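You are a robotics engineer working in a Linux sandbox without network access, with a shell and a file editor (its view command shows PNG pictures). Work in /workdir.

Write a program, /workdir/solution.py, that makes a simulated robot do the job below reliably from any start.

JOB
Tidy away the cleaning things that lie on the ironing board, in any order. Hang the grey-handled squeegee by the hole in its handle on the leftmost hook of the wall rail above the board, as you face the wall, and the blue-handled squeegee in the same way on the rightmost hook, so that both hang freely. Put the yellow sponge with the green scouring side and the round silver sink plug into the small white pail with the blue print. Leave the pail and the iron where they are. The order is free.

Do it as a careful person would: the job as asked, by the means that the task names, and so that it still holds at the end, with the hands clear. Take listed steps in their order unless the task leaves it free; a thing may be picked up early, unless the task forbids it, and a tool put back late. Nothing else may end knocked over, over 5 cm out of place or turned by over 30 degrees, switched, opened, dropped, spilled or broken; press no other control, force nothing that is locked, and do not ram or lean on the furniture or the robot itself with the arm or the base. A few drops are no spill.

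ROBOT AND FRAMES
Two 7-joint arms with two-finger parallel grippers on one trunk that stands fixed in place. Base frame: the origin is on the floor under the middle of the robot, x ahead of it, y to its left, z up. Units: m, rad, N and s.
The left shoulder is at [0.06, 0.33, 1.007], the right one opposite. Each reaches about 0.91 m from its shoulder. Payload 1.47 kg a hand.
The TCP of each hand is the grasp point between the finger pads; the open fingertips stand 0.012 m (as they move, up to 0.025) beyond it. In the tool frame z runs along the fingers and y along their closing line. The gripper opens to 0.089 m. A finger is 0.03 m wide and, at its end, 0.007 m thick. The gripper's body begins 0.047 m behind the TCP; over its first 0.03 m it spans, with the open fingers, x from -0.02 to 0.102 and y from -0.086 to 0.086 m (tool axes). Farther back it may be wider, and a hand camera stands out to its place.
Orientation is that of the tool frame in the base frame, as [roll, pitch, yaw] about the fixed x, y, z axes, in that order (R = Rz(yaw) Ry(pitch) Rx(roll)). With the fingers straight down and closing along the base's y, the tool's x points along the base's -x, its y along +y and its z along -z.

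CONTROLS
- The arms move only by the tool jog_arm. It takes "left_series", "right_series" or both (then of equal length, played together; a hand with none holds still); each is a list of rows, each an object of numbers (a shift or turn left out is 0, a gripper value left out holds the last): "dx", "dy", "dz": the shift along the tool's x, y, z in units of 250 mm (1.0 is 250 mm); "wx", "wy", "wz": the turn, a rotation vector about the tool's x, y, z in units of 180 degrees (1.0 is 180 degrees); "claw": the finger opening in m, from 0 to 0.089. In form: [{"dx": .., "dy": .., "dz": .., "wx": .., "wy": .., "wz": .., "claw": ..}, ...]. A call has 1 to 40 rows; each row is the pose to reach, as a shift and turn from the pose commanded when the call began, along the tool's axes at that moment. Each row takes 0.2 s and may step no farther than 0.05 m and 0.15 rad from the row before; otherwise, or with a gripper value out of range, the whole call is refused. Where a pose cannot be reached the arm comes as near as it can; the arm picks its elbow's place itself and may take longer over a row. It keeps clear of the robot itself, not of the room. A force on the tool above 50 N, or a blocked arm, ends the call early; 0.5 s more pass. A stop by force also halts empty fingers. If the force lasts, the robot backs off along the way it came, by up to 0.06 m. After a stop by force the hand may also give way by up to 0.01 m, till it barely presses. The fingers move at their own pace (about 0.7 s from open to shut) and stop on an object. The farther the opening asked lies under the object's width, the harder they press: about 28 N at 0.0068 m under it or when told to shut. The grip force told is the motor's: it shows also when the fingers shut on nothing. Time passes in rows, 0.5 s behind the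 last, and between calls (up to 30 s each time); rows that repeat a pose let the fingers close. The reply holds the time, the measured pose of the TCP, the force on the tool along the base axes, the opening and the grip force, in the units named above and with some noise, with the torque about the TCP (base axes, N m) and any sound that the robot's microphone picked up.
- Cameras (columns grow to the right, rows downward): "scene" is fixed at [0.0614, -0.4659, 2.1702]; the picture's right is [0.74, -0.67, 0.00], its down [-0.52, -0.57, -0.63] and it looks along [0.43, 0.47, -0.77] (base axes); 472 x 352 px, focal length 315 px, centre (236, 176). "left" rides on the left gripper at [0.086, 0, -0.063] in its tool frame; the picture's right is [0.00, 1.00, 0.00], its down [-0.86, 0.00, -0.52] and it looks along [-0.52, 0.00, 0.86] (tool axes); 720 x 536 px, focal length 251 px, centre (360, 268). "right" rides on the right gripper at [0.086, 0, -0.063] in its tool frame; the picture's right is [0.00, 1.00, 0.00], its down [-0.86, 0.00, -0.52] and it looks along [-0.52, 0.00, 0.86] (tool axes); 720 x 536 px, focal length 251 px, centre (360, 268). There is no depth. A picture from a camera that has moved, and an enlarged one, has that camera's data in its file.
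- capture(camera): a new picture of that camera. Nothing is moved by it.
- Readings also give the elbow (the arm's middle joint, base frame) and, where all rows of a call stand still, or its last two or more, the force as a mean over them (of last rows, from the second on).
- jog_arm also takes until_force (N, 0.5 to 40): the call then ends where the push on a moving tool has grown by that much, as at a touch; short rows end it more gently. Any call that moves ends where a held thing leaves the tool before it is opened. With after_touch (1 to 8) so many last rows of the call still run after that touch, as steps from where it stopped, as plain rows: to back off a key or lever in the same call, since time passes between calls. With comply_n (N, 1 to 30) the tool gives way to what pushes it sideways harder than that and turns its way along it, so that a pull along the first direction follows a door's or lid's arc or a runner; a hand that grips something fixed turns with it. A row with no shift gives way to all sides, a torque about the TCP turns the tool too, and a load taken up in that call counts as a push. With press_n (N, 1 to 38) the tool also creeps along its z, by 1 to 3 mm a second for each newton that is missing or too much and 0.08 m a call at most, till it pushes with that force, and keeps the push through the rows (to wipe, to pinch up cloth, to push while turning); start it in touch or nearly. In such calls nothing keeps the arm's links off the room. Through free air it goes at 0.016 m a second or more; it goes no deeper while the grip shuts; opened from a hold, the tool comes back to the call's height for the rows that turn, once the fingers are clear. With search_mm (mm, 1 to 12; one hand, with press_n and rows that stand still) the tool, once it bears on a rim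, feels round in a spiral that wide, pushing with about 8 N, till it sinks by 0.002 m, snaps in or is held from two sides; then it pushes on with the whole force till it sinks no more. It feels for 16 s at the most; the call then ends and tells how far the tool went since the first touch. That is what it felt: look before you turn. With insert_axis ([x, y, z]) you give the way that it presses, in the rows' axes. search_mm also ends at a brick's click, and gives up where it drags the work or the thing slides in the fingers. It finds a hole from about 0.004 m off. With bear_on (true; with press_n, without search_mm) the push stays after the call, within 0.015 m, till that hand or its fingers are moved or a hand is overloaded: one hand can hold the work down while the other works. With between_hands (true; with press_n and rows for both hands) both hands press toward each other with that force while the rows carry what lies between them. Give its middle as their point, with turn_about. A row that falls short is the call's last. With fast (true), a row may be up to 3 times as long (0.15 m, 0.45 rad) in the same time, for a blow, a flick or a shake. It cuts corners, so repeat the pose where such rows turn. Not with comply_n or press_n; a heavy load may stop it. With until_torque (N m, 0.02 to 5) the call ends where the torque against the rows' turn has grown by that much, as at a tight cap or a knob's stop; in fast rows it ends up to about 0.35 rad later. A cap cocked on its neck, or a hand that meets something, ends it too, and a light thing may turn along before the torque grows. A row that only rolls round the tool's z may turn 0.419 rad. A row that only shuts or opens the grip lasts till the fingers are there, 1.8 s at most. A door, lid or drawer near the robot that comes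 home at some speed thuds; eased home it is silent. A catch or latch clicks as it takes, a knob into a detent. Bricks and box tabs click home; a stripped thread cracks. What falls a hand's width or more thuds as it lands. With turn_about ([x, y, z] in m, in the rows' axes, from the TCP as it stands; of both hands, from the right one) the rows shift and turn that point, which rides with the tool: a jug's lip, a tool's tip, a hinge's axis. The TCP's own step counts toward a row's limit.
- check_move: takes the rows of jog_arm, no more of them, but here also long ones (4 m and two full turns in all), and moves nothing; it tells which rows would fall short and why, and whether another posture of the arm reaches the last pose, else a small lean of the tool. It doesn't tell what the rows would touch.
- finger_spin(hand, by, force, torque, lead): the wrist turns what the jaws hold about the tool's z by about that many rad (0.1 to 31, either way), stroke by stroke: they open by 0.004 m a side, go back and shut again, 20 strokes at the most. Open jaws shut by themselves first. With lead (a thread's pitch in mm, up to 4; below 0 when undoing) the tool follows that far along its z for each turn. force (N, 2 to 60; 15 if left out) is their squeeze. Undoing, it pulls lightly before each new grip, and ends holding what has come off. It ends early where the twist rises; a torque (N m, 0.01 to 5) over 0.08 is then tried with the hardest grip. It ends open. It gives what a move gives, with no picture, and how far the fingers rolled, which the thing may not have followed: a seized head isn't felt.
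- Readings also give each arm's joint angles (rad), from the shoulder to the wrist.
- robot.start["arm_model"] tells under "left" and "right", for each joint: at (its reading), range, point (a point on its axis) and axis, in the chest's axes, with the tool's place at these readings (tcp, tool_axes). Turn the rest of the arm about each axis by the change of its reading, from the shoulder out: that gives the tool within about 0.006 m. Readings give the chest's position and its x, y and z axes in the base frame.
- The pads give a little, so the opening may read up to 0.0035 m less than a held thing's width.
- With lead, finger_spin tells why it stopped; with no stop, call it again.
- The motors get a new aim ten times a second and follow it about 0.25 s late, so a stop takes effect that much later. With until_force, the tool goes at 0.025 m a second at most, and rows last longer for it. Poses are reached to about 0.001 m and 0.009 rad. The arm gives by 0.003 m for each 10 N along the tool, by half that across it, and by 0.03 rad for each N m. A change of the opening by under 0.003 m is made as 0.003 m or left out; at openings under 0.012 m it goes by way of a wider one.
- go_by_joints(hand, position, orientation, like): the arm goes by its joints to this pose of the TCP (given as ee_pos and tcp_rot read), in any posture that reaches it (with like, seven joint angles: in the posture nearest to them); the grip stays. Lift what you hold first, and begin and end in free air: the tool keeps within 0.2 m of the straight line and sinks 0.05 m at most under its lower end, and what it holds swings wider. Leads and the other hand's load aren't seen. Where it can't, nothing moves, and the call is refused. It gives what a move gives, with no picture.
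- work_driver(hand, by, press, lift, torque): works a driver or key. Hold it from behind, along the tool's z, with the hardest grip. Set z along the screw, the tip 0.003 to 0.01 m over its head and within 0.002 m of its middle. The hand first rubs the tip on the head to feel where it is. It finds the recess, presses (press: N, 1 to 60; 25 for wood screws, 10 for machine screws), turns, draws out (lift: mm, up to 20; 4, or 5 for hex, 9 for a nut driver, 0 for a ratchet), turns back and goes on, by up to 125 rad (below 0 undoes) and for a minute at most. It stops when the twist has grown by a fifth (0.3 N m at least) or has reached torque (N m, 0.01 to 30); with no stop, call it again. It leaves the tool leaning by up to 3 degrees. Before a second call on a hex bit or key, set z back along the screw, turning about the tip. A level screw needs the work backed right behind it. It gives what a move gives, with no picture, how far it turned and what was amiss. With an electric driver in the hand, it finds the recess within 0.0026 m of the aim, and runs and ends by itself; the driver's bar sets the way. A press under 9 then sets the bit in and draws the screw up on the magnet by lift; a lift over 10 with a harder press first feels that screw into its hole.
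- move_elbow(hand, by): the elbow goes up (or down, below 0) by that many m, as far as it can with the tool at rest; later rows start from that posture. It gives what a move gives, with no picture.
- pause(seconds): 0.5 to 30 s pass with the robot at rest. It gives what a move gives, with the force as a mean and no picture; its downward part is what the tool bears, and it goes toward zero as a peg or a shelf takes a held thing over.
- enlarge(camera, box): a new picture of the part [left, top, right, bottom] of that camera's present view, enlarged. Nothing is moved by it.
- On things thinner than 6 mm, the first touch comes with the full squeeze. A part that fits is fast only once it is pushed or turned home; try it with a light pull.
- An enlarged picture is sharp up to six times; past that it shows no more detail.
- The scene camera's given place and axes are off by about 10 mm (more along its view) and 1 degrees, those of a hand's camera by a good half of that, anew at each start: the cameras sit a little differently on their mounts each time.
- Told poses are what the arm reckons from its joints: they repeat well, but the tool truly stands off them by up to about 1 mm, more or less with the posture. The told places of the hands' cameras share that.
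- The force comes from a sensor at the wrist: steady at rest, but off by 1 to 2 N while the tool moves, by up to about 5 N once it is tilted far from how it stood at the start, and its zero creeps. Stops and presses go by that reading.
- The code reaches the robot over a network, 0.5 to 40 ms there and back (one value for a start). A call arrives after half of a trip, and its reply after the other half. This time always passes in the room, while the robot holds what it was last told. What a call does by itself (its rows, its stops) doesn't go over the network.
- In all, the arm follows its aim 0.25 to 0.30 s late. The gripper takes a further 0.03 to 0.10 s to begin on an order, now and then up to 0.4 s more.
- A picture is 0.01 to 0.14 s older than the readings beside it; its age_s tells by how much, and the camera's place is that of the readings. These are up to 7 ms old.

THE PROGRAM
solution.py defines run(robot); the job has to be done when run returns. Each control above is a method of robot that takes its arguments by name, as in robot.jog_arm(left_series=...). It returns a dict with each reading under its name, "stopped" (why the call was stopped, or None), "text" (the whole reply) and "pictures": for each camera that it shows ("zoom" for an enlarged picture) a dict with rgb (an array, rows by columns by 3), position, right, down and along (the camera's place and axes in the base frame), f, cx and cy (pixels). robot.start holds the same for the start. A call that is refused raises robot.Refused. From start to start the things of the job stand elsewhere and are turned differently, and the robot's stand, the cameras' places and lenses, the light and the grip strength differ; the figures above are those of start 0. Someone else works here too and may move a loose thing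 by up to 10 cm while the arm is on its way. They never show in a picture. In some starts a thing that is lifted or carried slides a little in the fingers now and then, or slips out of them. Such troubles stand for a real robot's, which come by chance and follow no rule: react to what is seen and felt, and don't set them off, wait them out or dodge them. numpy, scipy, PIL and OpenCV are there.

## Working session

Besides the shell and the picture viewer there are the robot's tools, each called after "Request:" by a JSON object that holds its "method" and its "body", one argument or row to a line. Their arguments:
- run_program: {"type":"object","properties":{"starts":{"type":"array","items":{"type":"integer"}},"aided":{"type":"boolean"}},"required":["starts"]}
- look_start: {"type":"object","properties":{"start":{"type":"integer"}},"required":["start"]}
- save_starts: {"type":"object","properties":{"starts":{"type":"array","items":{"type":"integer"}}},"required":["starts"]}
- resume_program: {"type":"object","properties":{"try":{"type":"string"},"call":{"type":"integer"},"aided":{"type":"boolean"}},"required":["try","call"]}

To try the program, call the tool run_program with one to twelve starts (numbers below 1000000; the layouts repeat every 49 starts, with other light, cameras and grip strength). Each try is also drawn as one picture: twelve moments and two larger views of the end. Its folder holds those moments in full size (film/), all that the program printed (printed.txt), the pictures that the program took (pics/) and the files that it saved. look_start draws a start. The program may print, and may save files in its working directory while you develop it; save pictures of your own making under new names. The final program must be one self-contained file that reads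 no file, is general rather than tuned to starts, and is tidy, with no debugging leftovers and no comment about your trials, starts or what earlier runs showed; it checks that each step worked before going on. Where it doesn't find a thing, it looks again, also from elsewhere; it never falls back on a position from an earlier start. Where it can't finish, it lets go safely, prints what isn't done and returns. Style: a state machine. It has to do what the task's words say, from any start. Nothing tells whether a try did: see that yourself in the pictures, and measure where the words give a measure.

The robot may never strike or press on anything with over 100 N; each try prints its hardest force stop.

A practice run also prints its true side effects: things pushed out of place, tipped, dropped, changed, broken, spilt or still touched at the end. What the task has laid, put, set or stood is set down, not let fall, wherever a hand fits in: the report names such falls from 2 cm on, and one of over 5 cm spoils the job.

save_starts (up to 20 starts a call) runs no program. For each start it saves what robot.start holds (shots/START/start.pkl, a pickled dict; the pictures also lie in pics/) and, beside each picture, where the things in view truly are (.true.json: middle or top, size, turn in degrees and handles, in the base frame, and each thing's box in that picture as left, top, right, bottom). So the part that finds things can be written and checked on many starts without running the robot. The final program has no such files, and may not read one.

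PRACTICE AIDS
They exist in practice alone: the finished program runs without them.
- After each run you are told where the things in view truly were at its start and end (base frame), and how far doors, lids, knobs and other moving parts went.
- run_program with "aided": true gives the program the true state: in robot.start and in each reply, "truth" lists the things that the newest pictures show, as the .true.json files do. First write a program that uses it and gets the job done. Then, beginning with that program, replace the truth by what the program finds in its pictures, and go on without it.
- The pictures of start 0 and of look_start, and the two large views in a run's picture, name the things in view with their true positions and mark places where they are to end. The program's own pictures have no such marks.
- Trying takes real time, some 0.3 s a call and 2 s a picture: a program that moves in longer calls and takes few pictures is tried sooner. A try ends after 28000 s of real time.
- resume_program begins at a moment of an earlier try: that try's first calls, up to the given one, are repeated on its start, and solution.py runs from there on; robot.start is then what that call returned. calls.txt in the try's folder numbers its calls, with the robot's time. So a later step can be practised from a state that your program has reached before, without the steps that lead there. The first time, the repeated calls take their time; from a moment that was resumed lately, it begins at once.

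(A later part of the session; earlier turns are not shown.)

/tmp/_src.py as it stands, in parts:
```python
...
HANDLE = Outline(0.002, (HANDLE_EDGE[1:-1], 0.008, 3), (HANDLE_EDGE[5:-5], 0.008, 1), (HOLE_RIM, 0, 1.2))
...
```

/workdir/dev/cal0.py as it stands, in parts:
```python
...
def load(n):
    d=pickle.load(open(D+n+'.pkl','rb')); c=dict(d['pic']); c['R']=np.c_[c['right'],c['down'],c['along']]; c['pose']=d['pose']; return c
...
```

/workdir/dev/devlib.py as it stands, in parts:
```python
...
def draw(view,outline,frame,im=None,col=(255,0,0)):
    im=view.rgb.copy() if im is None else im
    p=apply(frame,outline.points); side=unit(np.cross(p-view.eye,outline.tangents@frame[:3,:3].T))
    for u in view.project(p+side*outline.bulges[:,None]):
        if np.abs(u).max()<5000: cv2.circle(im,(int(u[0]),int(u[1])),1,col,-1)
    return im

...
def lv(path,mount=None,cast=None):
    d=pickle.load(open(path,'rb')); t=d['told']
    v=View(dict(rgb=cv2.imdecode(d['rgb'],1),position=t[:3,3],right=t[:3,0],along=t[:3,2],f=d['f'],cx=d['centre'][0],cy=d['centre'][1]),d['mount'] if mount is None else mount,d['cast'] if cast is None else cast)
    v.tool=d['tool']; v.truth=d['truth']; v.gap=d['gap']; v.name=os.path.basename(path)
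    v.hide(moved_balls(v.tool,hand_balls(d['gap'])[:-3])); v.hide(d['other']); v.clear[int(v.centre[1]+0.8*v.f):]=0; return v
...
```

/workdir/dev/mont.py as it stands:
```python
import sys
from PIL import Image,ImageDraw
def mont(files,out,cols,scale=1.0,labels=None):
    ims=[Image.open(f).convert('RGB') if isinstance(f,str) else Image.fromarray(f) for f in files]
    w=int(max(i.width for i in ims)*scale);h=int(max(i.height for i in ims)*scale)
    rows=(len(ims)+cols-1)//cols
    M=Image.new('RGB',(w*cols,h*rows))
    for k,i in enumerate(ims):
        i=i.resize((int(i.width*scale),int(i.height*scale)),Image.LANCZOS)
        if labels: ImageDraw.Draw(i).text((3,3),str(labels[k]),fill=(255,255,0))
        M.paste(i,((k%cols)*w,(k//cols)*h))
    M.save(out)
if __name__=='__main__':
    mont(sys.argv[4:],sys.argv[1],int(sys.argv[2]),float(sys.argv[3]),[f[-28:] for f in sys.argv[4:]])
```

Request:
{"method": "run_program", "body": {
  "starts": [39],
  "aided": true
}}

```text
start 39: the program ran to its end; ended at 437 s after 334 calls; force stops 0; side effects: squeegee is still touched; picture: runs/022_start39/film.png
truly, at the start (base frame, m): plug middle [0.26, -0.136, 0.893], turned -69.0 degrees; yogurt pail middle [0.415, -0.088, 0.937], turned 4.0 degrees; squeegee middle [0.407, 0.19, 0.892], turned -108.0 degrees; left laundry hook rail hook top [0.59, 0.2, 1.555], turned -90.0 degrees; squeegee middle [0.315, -0.313, 0.892], turned -1.0 degrees; right laundry hook rail hook top [0.59, -0.3, 1.555], turned -90.0 degrees; sponge middle [0.262, -0.022, 0.895], turned 89.0 degrees; iron heat dial middle [0.375, 0.468, 0.939], turned to 0.0 degrees (shut 0.0, open 270.0); pail handle middle [0.418, -0.135, 0.949], turned to -0.0 degrees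 (shut 0.0, open 200.0); iron middle [0.36, 0.468, 0.936], turned 0.0 degrees; wool wash bottle middle [0.406, 0.657, 1.465], turned -117.0 degrees; wool wash bottle middle [0.502, 0.656, 1.465], turned -98.0 degrees
truly, at the end (base frame, m): yogurt pail middle [0.415, -0.088, 0.937], turned 4.0 degrees; squeegee middle [0.149, 0.574, 1.232], turned 160.0 degrees; left laundry hook rail hook top [0.59, 0.2, 1.555], turned -90.0 degrees; squeegee middle [0.315, -0.313, 0.892], turned -1.0 degrees; right laundry hook rail hook top [0.59, -0.3, 1.555], turned -90.0 degrees; sponge middle [0.404, -0.099, 0.918], turned 123.0 degrees; wool wash bottle middle [0.406, 0.657, 1.465], turned -117.0 degrees; cedar balls box middle [0.397, 0.768, 1.43], turned -93.0 degrees; iron heat dial middle [0.375, 0.468, 0.939], turned to 0.0 degrees (shut 0.0, open 270.0); wool wash bottle middle [0.502, 0.656, 1.465], turned -98.0 degrees; cedar balls box middle [0.477, 0.769, 1.43], turned -89.0 degrees; iron middle [0.36, 0.468, 0.936], turned 0.0 degrees
truly, parts that move: iron heat dial turns from 0 (shut) to 270 (open) degrees: 0 at the start, 0 to 0 on the way, 0 at the end; pail handle turns from 0 (shut) to 200 (open) degrees: -0 at the start, -0 to -0 on the way, -0 at the end
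set_down: the hole of the grey squeegee is not seen
set_down: the hole of the grey squeegee is not seen
set_down: the hole of the grey squeegee is not seen
set_down: the hole of the grey squeegee is not seen
set_down: the hole of the grey squeegee is not seen
set_down: the hole of the grey squeegee is not seen
set_down: the hole of the grey squeegee is not seen
set_down: the hole of the grey squeegee is not seen
set_down: the hole of the grey squeegee is not seen
set_down: the hole of the grey squeegee is not seen
set_down: the hole of the grey squeegee is not seen
set_down: the hole of the grey squeegee is not seen
set_down: the hole of the grey squeegee is not seen
set_down: the hole of the grey squeegee is not seen
set_down: the hole of the grey squeegee is not seen
set_down: the hole of the grey squeegee is not seen
set_down: the hole of the grey squeegee is not seen
set_down: the hole of the grey squeegee is not seen
set_down: the hole of the grey squeegee is not seen
set_down: the hole of the grey squeegee is not seen
set_down: the hole of the grey squeegee is not seen
set_down: the hole of the grey squeegee is not seen
set_down: the hole of the grey squeegee is not seen
set_down: the hole of the grey squeegee is not seen
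set_down: the hole of the grey squeegee is not seen
set_down: the hole of the grey squeegee is not seen
set_down: the hole of the grey squeegee is not seen
set_down: the hole of the grey squeegee is not seen
set_down: the hole of the grey squeegee is not seen
set_down: the hole of the grey squeegee is not seen
set_down: the hole of the grey squeegee is not seen
set_down: the hole of the grey squeegee is not seen
set_down: the hole of the grey squeegee is not seen
set_down: the hole of the grey squeegee is not seen
set_down: the hole of the grey squeegee is not seen
set_down: the hole of the grey squeegee is not seen
set_down: the hole of the grey squeegee is not seen
set_down: the hole of the grey squeegee is not seen
set_down: the hole of the grey squeegee is not seen
set_down: the hole of the grey squeegee is not seen
not done: grey squeegee, blue squeegee
```

```bash
cd /workdir && grep -v '    view' runs/022_start39/log.txt | head -90 | cut -c1-170; cat > dev/vv.py <<'E'
from devlib import *
# vv.py run cols scale n1 n2 ...
r=glob.glob(f'runs/{sys.argv[1]}*')[0]; ims=[];L=[]
for n in sys.argv[4:]:
    f=glob.glob(f'{r}/v{int(n):03d}*')[0]; v=lv(f); im=v.rgb.copy(); im[v.clear==0]=im[v.clear==0]//4*3+np.array([40,0,0],np.uint8)
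    d=pickle.load(open(f,'rb'))
    if d.get('held') is not None and v.f>300: draw(v,HANDLE,v.tool@d['held'],im)
    ims.append(im); L.append(v.name)
mont(ims,'view/a.png',int(sys.argv[2]),float(sys.argv[3]),L)
E
ls runs/022_start39/v* | head -45 | xargs -n1 basename | tr '\n' ' '
```

```text
> find_board t=0 call 0
> set_up t=0 call 0
> calibrate t=0 call 0
  # calibration 290 6 [ -6.5   0.4   5.6  -6.9   5.    4.7 878.5] 0.22
> set_up t=19 call 15
> find_rail t=19 call 15
  # rail [0.28 0.24 0.23 0.06 0.24 0.07 0.22 0.24 0.21 0.21 0.2  0.19 0.05 0.06 0.19 0.2  0.06 0.06]
> set_up t=27 call 22
> calibrate t=38 call 26
  # calibration 646 6 [  0.3  -2.9   0.7  -3.4  14.  -18.4 879.1] 0.15
> set_up t=59 call 42
> survey t=59 call 42
    found pail q0.33 [ 0.4166 -0.0888] -0 searched
    found blue squeegee q0.28 [ 0.3137 -0.3914] -91 searched
    found grey squeegee q0.25 [0.3312 0.2124] 162 searched
    found sponge q0.40 [ 0.2624 -0.0222] 89 searched
    found sink plug q0.22 [ 0.26   -0.1362] -0 searched
> choose t=84 call 61
> approach t=84 call 61 sink plug left lean 18 cost 1.1 
> align t=108 call 69
    found pail q0.21 [ 0.4125 -0.0892] -0 searched
    found blue squeegee q0.34 [ 0.3142 -0.392 ] -91 
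    found grey squeegee q0.15 [0.3305 0.2097] 162 
    found sponge q0.32 [ 0.262 -0.024] 89 searched
    found sink plug q0.23 [ 0.2603 -0.1366] -0 searched
    found pail q0.00 [ 0.4164 -0.088 ] -0 
    found blue squeegee q0.25 [ 0.3134 -0.3906] -91 
    found grey squeegee q0.00 [0.3322 0.212 ] 163 
    found sponge q0.31 [ 0.2617 -0.024 ] 89 
    found sink plug q0.24 [ 0.2629 -0.1408] -0 searched
> grasp t=118 call 75
  # gap 0.0201 28.2
> carry t=123 call 79
> go_to_pail t=123 call 79
> put_in_pail t=126 call 80
    found pail q0.26 [ 0.4152 -0.089 ] -0 
  # left -0.00013187919029433726 [ 0.   0.2 -0.4]
> check_pail t=139 call 86
    found pail q0.44 [ 0.4144 -0.0882] -0 
  # plug in pail [ 0.43  0.07  0.05  0.01  0.07  0.06 -0.01  0.1 ]
> choose t=144 call 90
> approach t=144 call 90 sponge left lean 25 cost 1.2 
> align t=150 call 93
    found pail q0.30 [ 0.4157 -0.0893] -0 
    found blue squeegee q0.00 [ 0.3127 -0.3908] -92 
    found grey squeegee q0.00 [0.3276 0.2015] 163 
    found sponge q0.44 [ 0.2622 -0.0223] 90 
    found pail q0.00 [ 0.4167 -0.0877] -0 
    found blue squeegee q0.00 [ 0.3139 -0.3882] -90 
    found grey squeegee q0.00 [0.3315 0.2061] 161 
    found sponge q0.44 [ 0.2619 -0.0223] 90 
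> grasp t=159 call 99
  # gap 0.0507 2.8
> carry t=164 call 104
> go_to_pail t=164 call 104
> put_in_pail t=167 call 106
    found pail q0.23 [ 0.4152 -0.0888] -0 
  # left -4.620328862636747e-05 [ 0.2  0.3 -0.4]
> check_pail t=180 call 113
    found pail q0.39 [ 0.4156 -0.0882] -0 
  # sponge share 0.6425
> choose t=183 call 116
> approach t=183 call 116 grey squeegee left lean 0 cost 1.9 shift
> align t=196 call 119
    found pail q0.00 [ 0.415 -0.081] -0 
    found blue squeegee q0.00 [ 0.3134 -0.3907] -91 
    found grey squeegee q0.34 [0.3326 0.2133] 162 
    found pail q0.00 [ 0.4156 -0.0882] -0 
    found blue squeegee q0.00 [ 0.3134 -0.3907] -91 
    found grey squeegee q0.34 [0.3327 0.2129] 162 
> grasp t=205 call 125
  # gap 0.0288 27.9
  # handle [-2.6  0.9  0.4  4.1 16.6 -2.7] 0.13
> carry t=210 call 130
> set_down t=210 call 130
    found pail q0.26 [ 0.415  -0.0882] -0 
    found blue squeegee q0.00 [ 0.3134 -0.3907] -91 
  # handle [-2.8 -0.2 -1.1  5.5 11.8 -1. ] 0.08
!! set_down: the hole of the grey squeegee is not seen
> recover t=216 call 135
> carry t=218 call 136
> set_down t=218 call 136
    found pail q0.26 [ 0.4147 -0.0884] -0 
    found blue squeegee q0.00 [ 0.3134 -0.3907] -91 
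  # handle [ 0.2  0.6 -2.1  5.  13.  -2.7] 0.07
!! set_down: the hole of the grey squeegee is not seen
> recover t=222 call 140
> carry t=223 call 141
> set_down t=223 call 141
    found pail q0.26 [ 0.4148 -0.0883] -0 
v001_start_left.pkl v002_start_right.pkl v003_calibrate_right.pkl v004_calibrate_right.pkl v005_calibrate_right.pkl v006_calibrate_right.pkl v007_find_rail_right.pkl v008_find_rail_right.pkl v009_calibrate_left.pkl v010_calibrate_left.pkl v011_calibrate_left.pkl v012_calibrate_left.pkl v013_survey_left.pkl v014_survey_left.pkl v015_survey_right.pkl v016_survey_right.pkl v017_align_left.pkl v018_align_left.pkl v019_put_in_pail_left.pkl v020_check_pail_left.pkl v021_align_left.pkl v022_align_left.pkl v023_grasp_left.pkl v024_put_in_pail_left.pkl v025_put_in_pail_left.pkl v026_check_pail_left.pkl v027_align_left.pkl v028_align_left.pkl v029_grasp_left.pkl v030_set_down_left.pkl v031_set_down_left.pkl v032_set_down_left.pkl v033_set_down_left.pkl v034_set_down_left.pkl v035_set_down_left.pkl v036_set_down_left.pkl v037_set_down_left.pkl v038_set_down_left.pkl v039_set_down_left.pkl v040_set_down_left.pkl v041_set_down_left.pkl v042_set_down_left.pkl v043_set_down_left.pkl v044_set_down_left.pkl v045_set_down_left.pkl 
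```

```bash
cd /workdir && python dev/vv.py 022 3 0.62 17 18 19 20 21 22 23 25 26 28 29 31
```

```text
(no output)
```

View /workdir/view/a.png

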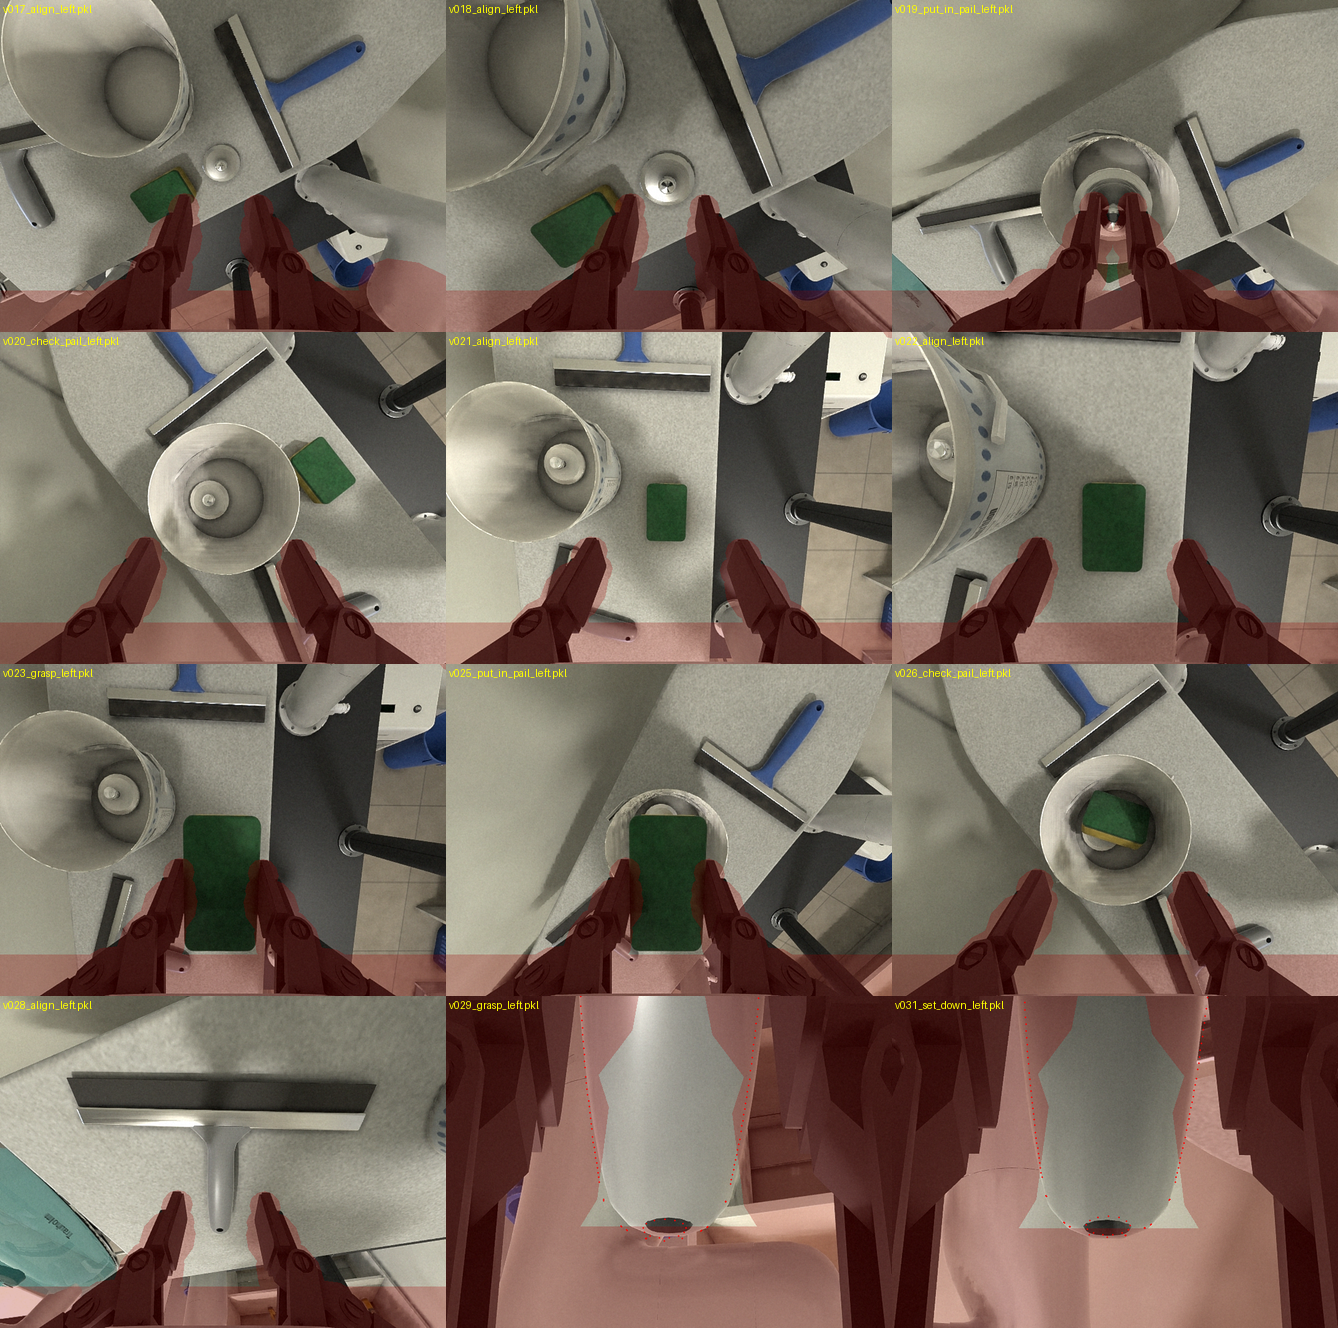

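```bash
cd /workdir && ls && ls parts dev && wc -l parts/* && cat dev/mk.sh dev/trace.py
```

```text
dev
parts
pics
runs
shots
solution.py
start0
view
dev:
aview.py
base1.py
boards.pkl
cal0.py
cal1.py
devlib.py
e1.py
e2.py
e3.py
e3_head.py
e4.py
e5.py
exp_common.py
fakerun.py
grid.py
gview.py
hkprof.py
kin0.py
kin1.py
lib0.py
meas1.py
meas2.py
meas3.py
meas4.py
meas5.py
mk.sh
mont.py
mounts.py
nulltest.py
ortho1.py
reach.py
summ.py
t1.py
t2.py
t3.py
t4.py
t5.py
t6.py
t7.py
t8.py
t_board.py
t_calsim.py
t_plan.py
t_room.py
trace.py
v2.py
vv.py

parts:
p1_geometry.py
p2_arm.py
p3_camera.py
p4_outlines.py
p5_shapes.py
p6_motion.py
p7_world.py
p8_plans.py
p9_job.py
  136 parts/p1_geometry.py
  152 parts/p2_arm.py
  117 parts/p3_camera.py
  116 parts/p4_outlines.py
  103 parts/p5_shapes.py
  279 parts/p6_motion.py
  163 parts/p7_world.py
  138 parts/p8_plans.py
  471 parts/p9_job.py
 1675 total
#!/bin/bash
# experiment build: parts + tracing + optional script
cd /workdir; cat parts/p[1-9]*.py dev/trace.py $1 > solution.py


# ---- development only
import pickle
np.set_printoptions(precision=4,suppress=True,linewidth=200)
class TR:
    tag='start'; n=0; rig=None
    def save(name,x): pickle.dump(x,open(name+'.pkl','wb'))
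    def state(job,st):
        TR.tag=st.__name__; TR.job=job
        p=job.plan
        extra=(p.thing.name,p.arm.hand,'lean %.0f'%np.degrees(np.arctan2(p.grip.pose[2,0],abs(p.grip.pose[2,2]))),'cost %.1f'%p.cost,'shift' if p.place is not None else '') if TR.tag=='approach' else ()
        LOG('>',TR.tag,'t=%.0f'%job.rig.readings['clock'],'call',TR.calls,*extra)
    def found(th,q,frame,n):
        LOG('    found',th.name,'q%.2f'%q,frame[:2,3].round(4),'%.0f'%np.degrees(bearing(frame)),'searched' if n>1 else '')
    calls=0
def LOG(*a):
    with open('log.txt','a') as f: _print(*a,file=f)
_print=print
def print(*a):
    _print(*a); LOG('!!',*a)
_note=Rig.note
def _noted(self,reply):
    TR.calls+=1
    if reply.get('stopped'): LOG('   stopped:',reply['stopped'])
    if 'heard' in reply.get('text','') or 'sound' in reply.get('text',''): LOG('   text:',[l for l in reply['text'].split('\n') if 'heard' in l or 'sound' in l])
    return _note(self,reply)
Rig.note=_noted
def note(*a): LOG('  #',*a)
_view=Arm.view
def _traced(self,picture):
    v=_view(self,picture); TR.n+=1
    TR.save(f'v{TR.n:03d}_{TR.tag}_{self.hand}',dict(rgb=cv2.imencode('.png',v.rgb)[1],told=v.told,f=v.f,centre=v.centre,mount=self.mount,cast=self.cast,tool=self.pose,gap=self.gap,
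        other=self.other.body() if hasattr(self.rig,'arms') else NO_LOAD,truth=self.rig.readings.get('truth'),held=getattr(getattr(TR,'job',None),'held',None)))
    LOG('    view',TR.n)
    return v
Arm.view=_traced
```

```bash
cd /workdir && cat parts/p9_job*
```

```text
# ---------------------------------------------------------------- the state machine

MOST_TRIES, MOST_RETRIES, MOST_TROUBLES = 7, 3, 40
TOUCH = 6.0

# Views for calibrating a camera: its side, and how far its eye is along and over the board and its aim along it.
CALIBRATION_VIEWS = [(1, 0.25, 0.215, 0.07), (1, -0.09, 0.25, -0.07), (-1, -0.07, 0.26, -0.07), (-1, -0.11, 0.215, 0.07)]
SURVEY_SPOTS = {"left": (-0.18, -0.4), "right": (-0.74, -0.52)}


class Job:
    """Each state is a method that returns the next state. A state that raises Trouble leads to `recover`."""

    def __init__(self, robot):
        self.rig = Rig(robot)
        self.arm = self.rig.arms["right"]
        self.parked = {self.arm.other}
        self.calibrated = set()
        self.world = self.plan = None
        self.entered = collections.Counter()
        self.troubles = self.retries = 0
        self.way_back = []
        self.held = self.hook = self.style = None

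    def run(self):
        state = self.find_board
        while state is not None:
            self.entered[state] += 1
            TR.state(self, state)
            try:
                state = state()
            except Trouble as trouble:
                print(f"{state.__name__}: {trouble}")
                self.troubles += 1
                state = self.recover if self.troubles < MOST_TROUBLES else self.give_up

    # getting to know the room

    def find_board(self):
        if self.entered[self.find_board] == 1:
            views = [arm.first_view for arm in self.rig.arms.values()]
        else:
            for arm in self.rig.arms.values():
                arm.move(arm.aim @ turn(0.4 * (-1) ** self.entered[self.find_board] * Z) @ pose(-0.02 * Z))
            views = [arm.look() for arm in self.rig.arms.values()]
        board = locate_board(views)
        if board is None:
            raise Trouble("the ironing board is not seen")
        self.world = World(board)
        return self.set_up

    def set_up(self):
        """Goes on with what is still unknown; the left arm stays still till the wall is known."""
        left, right = (self.rig.arms[hand] for hand in HANDS)
        if self.world is None:
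            return self.find_board if self.entered[self.find_board] < 4 else self.finish
        if right not in self.calibrated:
            self.use(right)
            return self.calibrate
        if self.world.rail is None and self.entered[self.find_rail] < 4:
            return self.find_rail
        if left not in self.calibrated:
            self.use(left)
            return self.calibrate
        return self.survey

    def calibrate(self):
        arm, world = self.arm, self.world
        arm.calibrations += 1
        if arm.calibrations == 3:
            self.calibrated.add(arm)
        along = apply(inverse(world.board), arm.kin.shoulder)[1]
        along += np.sign(-0.5 - along) * 0.1 * arm.calibrations
        patch = world.board @ pose(np.clip(along, -0.72, -0.22) * Y)
        views = [self.look_from(apply(patch, [0, eye, up]), apply(patch, aim * Y), side * patch[:3, 1] + 1.5 * Z, 50)
                 for side, eye, up, aim in CALIBRATION_VIEWS]
        arm.cast += np.nanmedian([view.tint(plane_grid(patch, [-0.15, -0.2], [0.15, 0.2], 0.01)) for view in views])
        found = calibrate(views, patch)
        if found is None:
            raise Trouble(f"the {arm.hand} camera's views do not agree")
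        arm.mount, world.board[2, 3] = found[:6], found[6]
        self.calibrated.add(arm)
        return self.set_up

    def find_rail(self):
        board, again = self.world.board, self.entered[self.find_rail] - 1
        x, y, _ = apply(inverse(board), self.arm.kin.shoulder)
        eyes = [[min(x + 0.25, -0.17), y + side + 0.04 * again, 0.56 + 0.05 * again * (-1) ** again] for side in (0.08, 0.35)]
        views = [self.look_from(apply(board, eye), apply(board, [0.3, -0.58, 0.62]), Z) for eye in eyes]
        self.world.rail = locate_rail(views, board)
        if self.world.rail is None:
            raise Trouble("the hook rail is not seen")
        return self.set_up

    def survey(self):
        """Looks over the whole board, each time from slightly other places."""
        world, views = self.world, []
        aside = 0.05 * np.sin(2.4 * (self.entered[self.survey] - 1))
        for arm in (self.arm, self.arm.other):
            self.use(arm)
            for along in SURVEY_SPOTS[arm.hand]:
                views.append(self.look_from(apply(world.board, [-0.03, along + aside, 0.34]),
                                            apply(world.board, [-0.05, along + aside, 0]), -world.board[:3, 0]))
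        seen = world.update(views)
        for thing in [world.pail] + self.left_to_do():
            if thing not in seen:
                thing.frame = None
        return self.check_pail if world.pail in seen and (world.plug not in seen or world.sponge not in seen) else self.choose

    # choosing and taking a thing

    def choose(self):
        world = self.world
        ready = [thing for thing in self.left_to_do() if thing.frame is not None
                 and (world.pail.frame if thing.hook is None else world.rail) is not None]
        waiting = [world.sponge] if world.plug in ready and world.sponge in ready else []
        for things in ([thing for thing in ready if thing not in waiting], waiting):
            useful = {}
            for thing in things:
                useful[thing] = {arm: useful_grips(world, arm, thing) for arm in self.rig.arms.values()}
                self.plan = plan_direct(world, thing, useful[thing])
                if self.plan:
                    return self.approach
            for thing in things:
                self.plan = plan_shift(world, thing, useful[thing], self.rig.random)
                if self.plan:
                    return self.approach
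        if not self.left_to_do():
            return self.finish
        for thing in self.left_to_do():
            thing.tries += 2
        raise Trouble("not seen or out of reach: " + ", ".join(thing.name for thing in self.world.things if not thing.done))

    def approach(self):
        plan = self.plan
        plan.thing.tries += 1
        self.retries = 0
        self.use(plan.arm)
        self.arm.claw(plan.grip.opening)
        self.arm.go(plan.options, self.world.aloft())
        return self.align

    def align(self):
        """Goes down in two stages, and looks before each one whether the things still lie where they did."""
        arm, world, thing = self.arm, self.world, self.plan.thing
        for height in (0.06, 0):
            before = thing.frame
            if thing not in world.update([arm.look()]):
                raise Trouble(f"the {thing.name} is not where it was")
            thing.frame = nearest_alike(thing, before)
            moved = np.linalg.norm(thing.balls() - moved_balls(before, thing.shape.balls), axis=1).max()
            target = thing.frame @ self.plan.grip.pose
            above = pose((arm.aim[2, 3] - target[2, 3]) * Z) @ target
            if moved > 0.02 or not arm.can_follow([above, target], world.down_to(thing)):
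                print(f"things have moved near the {thing.name}")
                self.go_back()
                return self.choose
            arm.move(above)
            self.way_back.append(above)
            if arm.lower(pose(height * Z) @ target, TOUCH) > 0.004:
                raise Trouble(f"the hand met something over the {thing.name}")
        return self.grasp

    def grasp(self):
        arm, thing, grip = self.arm, self.plan.thing, self.plan.grip
        arm.claw(grip.squeeze)
        note("gap", arm.gap, arm.reading("finger_force"))
        if not self.grip_is_right():
            raise Trouble(f"the fingers did not close on the {thing.name}")
        self.take_load(inverse(arm.pose) @ thing.frame)
        thing.lying = False
        arm.move(pose(0.02 * Z) @ arm.aim, step=0.007)
        arm.move(pose((HOVER - 0.02) * Z) @ arm.aim)
        self.way_back = []
        self.check_hold()
        return self.carry

    def carry(self):
        if self.plan.place is not None or self.retries > MOST_RETRIES:
            return self.set_down
        return self.go_to_pail if self.plan.thing.hook is None else self.sight_hook

    def set_down(self):
        """Lays the thing on the board: at the planned place, else at a free one."""
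        arm, world, thing = self.arm, self.world, self.plan.thing
        planned = thing.frame if self.plan.place is None else self.plan.place
        free = world.free_places(thing)
        places = [planned, *free[self.rig.random.permutation(len(free))[:200]]]
        ways = [(5 * (place is not planned), descent(place @ inverse(self.held))) for place in places]
        place = places[arm.go_along(ways, world.down_to(thing), world.aloft(), 3000)]
        world.update([arm.look().hide(moved_balls(arm.pose, arm.load))])
        balls = moved_balls(place, thing.shape.balls)
        if min((other.distance(balls[:, :3]) - balls[:, 3]).min() for other in world.loose(thing) + world.room()) < -0.005:
            raise Trouble(f"the place for the {thing.name} is no longer free")
        self.check_hold()
        self.way_back = [arm.aim]
        target = place @ inverse(self.held)
        arm.move(pose((arm.aim[2, 3] - target[2, 3]) * Z) @ target)
        if arm.lower(target, 4.0) > 0.012:
            raise Trouble(f"the {thing.name} met something over the board")
        self.release(self.plan.grip.opening)
        thing.frame = place
        self.go_back()
        if thing not in world.update([arm.look()]):
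            raise Trouble(f"the {thing.name} is not seen where it was laid")
        return self.choose

    # the pail

    def go_to_pail(self):
        arm, world = self.arm, self.world
        poses = pail_poses(world, self.plan.thing, self.plan.grip)
        ways = [(cost, descent(tool)) for cost, tool in poses]
        target = poses[arm.go_along(ways, world.down_to(world.pail), world.aloft(), 1000)][1]
        self.in_pail = inverse(world.pail.frame) @ target
        return self.put_in_pail

    def put_in_pail(self):
        arm, world, pail = self.arm, self.world, self.world.pail
        before = pail.frame
        if not pail.find([arm.look().hide(moved_balls(arm.pose, arm.load))], world.board, []):
            raise Trouble("the pail is not seen")
        if np.linalg.norm(pail.frame[:3, 3] - before[:3, 3]) > 0.015:
            print("the pail has moved")
            return self.go_to_pail
        self.check_hold()
        target = pose(pail.frame[:3, 3] - before[:3, 3]) @ before @ self.in_pail
        arm.move(pose(HOVER * Z) @ target)
        self.way_back = [arm.aim]
        left = arm.lower(target, 3.5)
        note("left", left, arm.reading("ft_force"))
        if left > 0.02:
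            raise Trouble(f"the {self.plan.thing.name} met something on its way into the pail")
        self.release(self.plan.grip.width + RELEASE)
        self.plan.thing.frame = None
        self.go_back()
        return self.check_pail

    def check_pail(self):
        """Looks into the pail for those of its things that do not lie on the board."""
        world = self.world
        missing = [thing for thing in (world.plug, world.sponge) if thing.frame is None and not thing.done]
        if missing:
            self.use(min(self.rig.arms.values(), key=lambda arm: np.linalg.norm(world.pail.frame[:3, 3] - arm.kin.shoulder)
                         - 0.15 * (arm is self.arm)))
            self.arm.claw(OPEN)
            view = self.look_from(apply(world.pail.frame, 0.28 * Z), world.pail.frame[:3, 3], -world.board[:3, 0])
            world.pail.find([view], world.board, [])
            for thing in missing:
                thing.done = world.in_pail(thing, view)
                thing.lying = not thing.done
        if self.plan and self.plan.thing in missing and not self.plan.thing.done:
            raise Trouble(f"the {self.plan.thing.name} is not seen in the pail")
        return self.choose

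    # the hooks

    def sight_hook(self):
        """Measures the hook with the same camera that sees the hole, from three sides."""
        arm, world = self.arm, self.world
        hook, grip_pose = world.hook(self.plan.thing), inverse(self.held)
        ways = [(style.cost, hanging_path(hook, style, grip_pose)) for style in STYLES]
        self.style = STYLES[arm.go_along(ways, world.aloft(), world.aloft(), 2500)]
        note(self.style, arm.q)
        views = []
        for squeegee in sighting_poses(hook, self.style):
            arm.move(squeegee @ grip_pose)
            views.append(arm.look_closely(apply(hook, HOOK_SURROUNDINGS)))
        self.hook = locate_hook(views, hook)
        if self.hook is None:
            raise Trouble("the hook is not seen clearly")
        return self.thread

    def thread(self):
        """Brings the hole down over the hook's tip and swings the squeegee down, giving way to what it feels."""
        arm = self.arm
        before, above, *inward = threading_poses(self.hook, self.style)
        self.check_hold()
        self.way_back = [arm.aim]
        arm.move(before @ inverse(self.held))
        self.check_hold()
        aside = THREADING_SEARCH[self.retries] * self.hook[:3, 0]
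        self.way_back.append(arm.aim)
        arm.move(pose(aside) @ above @ inverse(self.held), step=0.01)
        arm.settle(arm.aim, self.held[:3, 3])
        unloaded = arm.force()
        for k, squeegee in enumerate(inward):
            self.way_back.append(arm.aim)
            arm.move(pose(aside) @ squeegee @ inverse(self.held), step=0.004 if k < len(ENTRY_ROWS) - 2 else 0.008)
            push = arm.force() - unloaded
            across = push - squeegee[:3, 2] * (push @ squeegee[:3, 2])
            note("thread", k, (push @ squeegee[:3, :3]).round(1), (aside @ self.hook[:3, :3] * 1000).round(1), arm.q.round(2))
            if np.linalg.norm(across) > 2:
                aside += 0.00015 * across
            if np.linalg.norm(push) > 15 or (k in THREADING_CHECKS and self.check_hold() > 0.0035):
                raise Trouble("the hole does not go on to the hook")
        return self.test_hook

    def test_hook(self):
        """A light pull down the handle: the hook has to hold against it."""
        arm = self.arm
        unloaded, along = arm.force(), (arm.pose @ self.held)[:3, 0]
        self.way_back.append(arm.aim)
        for _ in range(8):
            pull = (arm.force() - unloaded) @ along
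            note("pull", round(pull, 1))
            if pull > 2.5:
                return self.let_go
            arm.move(pose(-0.001 * along) @ arm.aim)
        raise Trouble("the hook does not hold the squeegee")

    def let_go(self):
        self.release(self.plan.grip.opening)
        self.way_back = []
        self.arm.move(pose(-BACK_OFF * self.hook[:3, 0]) @ self.arm.aim, step=0.012)
        return self.check_hook

    def check_hook(self):
        arm, thing = self.arm, self.plan.thing
        hanging = at_hook(self.hook, [-0.003, 0, -0.003], 89, 0)
        arm.wait(2)
        for side in (None, 0.08, -0.08):
            view = arm.look() if side is None else self.look_from(apply(self.hook, [-0.28, side, -0.1]), apply(self.hook, -0.08 * Z), Z)
            if hangs(view, hanging):
                thing.done, thing.lying = True, False
                return self.choose
        raise Trouble(f"the {thing.name} does not hang on its hook")

    # trouble and the end

    def recover(self):
        """Backs out of the step; goes on with a thing that is still held, else starts afresh from looking."""
        arm = self.arm
        if self.held is not None and not self.still_held():
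            print(f"the {self.plan.thing.name} has slipped from the hand")
            self.release(self.plan.grip.opening)
            if self.hook is not None and np.linalg.norm(arm.pose[:3, 3] - self.hook[:3, 3]) < 0.13:
                return self.let_go
        if self.held is None and self.way_back:
            arm.claw(self.plan.grip.opening)
        self.go_back()
        if self.held is None:
            self.plan = None
            return self.set_up
        self.retries += 1
        return self.carry

    def give_up(self):
        self.troubles = -np.inf
        return self.finish

    def finish(self):
        if self.world is not None:
            for arm in self.rig.arms.values():
                self.park(arm)
        undone = ["everything"] if self.world is None else [thing.name for thing in self.world.things if not thing.done]
        print("not done: " + ", ".join(undone) if undone else "all is tidied away")

    # what the states share

    def left_to_do(self):
        return [thing for thing in self.world.things if not thing.done and thing.tries < MOST_TRIES]

    def use(self, arm):
        self.park(arm.other)
        self.parked.discard(arm)
        self.arm = arm

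    def park(self, arm):
        """Takes the hand out to its own side, fingers down."""
        if arm not in self.parked:
            out = np.sign(arm.kin.shoulder[1])
            ways = [(abs(angle - 70) / 60, [level(arm.kin.shoulder + 0.25 * heading(out * np.radians(angle)) + 0.24 * Z,
                                                  out * np.radians(angle) + np.pi) @ DOWN]) for angle in range(10, 111, 20)]
            arm.go_along(ways, self.world.aloft(), self.world.aloft(), 150)
            self.parked.add(arm)

    def look_from(self, eye, target, camera_side, most_roll=180):
        """A picture of the target from as near to the eye as the arm can get."""
        arm = self.arm
        inward = unit(arm.kin.shoulder + 0.25 * Z - eye)
        ways = []
        for pull, roll in itertools.product(np.arange(0, 0.3, 0.04), (0, 25, -25, 50, -50, 90, -90, 180)):
            if abs(roll) <= most_roll:
                there = eye + pull * inward
                side = apply(turn(np.radians(roll) * unit(target - there)), camera_side)
                ways.append((10 * pull + min(abs(roll), 60) / 90, [arm.viewpoint(there, target, side)]))
        arm.go_along(ways, self.world.aloft(), self.world.aloft(), 600)
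        return arm.look()

    def go_back(self):
        way, self.way_back = self.way_back[::-1], []
        if way:
            self.arm.move(*way, step=0.015)

    def take_load(self, held):
        self.held = held
        self.arm.load = moved_balls(held, self.plan.thing.shape.balls)

    def release(self, opening):
        self.arm.claw(opening)
        self.held, self.arm.load = None, NO_LOAD
        self.plan.thing.lying = True

    def grip_is_right(self):
        grip = self.plan.grip
        return max(grip.squeeze - 0.003, 0.45 * grip.width) < self.arm.gap < grip.width + 0.007

    def still_held(self):
        thing = self.plan.thing
        self.arm.wait(1)
        if thing is not self.world.sponge:
            return self.grip_is_right()
        return thing.coloured([self.arm.look()], apply(self.arm.pose, BETWEEN_THE_PADS)) > 0.5

    def check_hold(self):
        """Makes sure that the thing is still held; measures a squeegee's hole anew and tells how far it has moved."""
        arm, thing = self.arm, self.plan.thing
        if not self.still_held():
            raise Trouble(f"the {thing.name} is not in the hand")
        if thing.hook is None:
            return 0
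        before = arm.pose @ self.held
        now = locate_handle(arm.look_closely(apply(before, HANDLE_SURROUNDINGS)), before)
        if now is None:
            raise Trouble(f"the hole of the {thing.name} is not seen")
        self.take_load(inverse(arm.pose) @ now)
        return np.linalg.norm(now[:3, 3] - before[:3, 3])


HOOK_SURROUNDINGS = np.array([[-0.025, 0.02, -0.015], [-0.025, -0.02, -0.015], [0.015, 0.02, 0.055], [0.015, -0.02, 0.055]])
HANDLE_SURROUNDINGS = np.array([[0.03, 0.03, 0.015], [0.03, -0.03, 0.015], [-0.06, 0.03, 0], [-0.06, -0.03, 0]])
BETWEEN_THE_PADS = plane_grid(pose(0.012 * Z), [-0.01, -0.012], [0.011, 0.013], 0.004)
THREADING_SEARCH = (0, 0, 0.002, -0.002)
THREADING_CHECKS = (2, 4, 8)


def nearest_alike(thing, before):
    """Of the poses in which the thing looks the same, the one nearest to its earlier pose."""
    if thing.hook is None and thing.frame[:3, 0] @ before[:3, 0] < 0:
        return thing.frame @ turn(np.pi * Z)
    return thing.frame


def locate_hook(views, guess):
    shifts = np.array(list(itertools.product(np.arange(-0.012, 0.0121, 0.002), repeat=3)))
    frames = guess @ twist(np.c_[shifts, 0 * shifts])
    frame = HOOK.fit(views, frames[HOOK.score(views, frames, 0.001).argmax()], [0.0012, 0.001, 0.0015, 0, 0, 0], 0.0004)
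    quality = HOOK.quality(views, frame, 0.0004)
    note("hook", frame[:3, 3].round(4), (untwist(inverse(guess) @ frame)[:3] * 1000).round(1), round(quality, 2))
    return frame if quality > 0.1 else None


def locate_handle(view, guess):
    frame = HANDLE.fit([view], guess, [0.003, 0.0015, 0.003, 0.01, 0.02, 0.01], 0.0003)
    quality = HANDLE.quality([view], frame, 0.0003)
    note("handle", (untwist(inverse(guess) @ frame) * 1000).round(1), round(quality, 2))
    return frame if quality > 0.1 else None


def hangs(view, hanging):
    frame = SQUEEGEE.fit([view], hanging, [0.002, 0.002, 0.002, 0.1, 0.05, 0.04], 0.001)
    quality = SQUEEGEE.quality([view], frame, 0.001)
    note("hangs", (untwist(inverse(hanging) @ frame) * 1000).round(1), round(quality, 2))
    return quality > 0.12


def run(robot):
    Job(robot).run()
```

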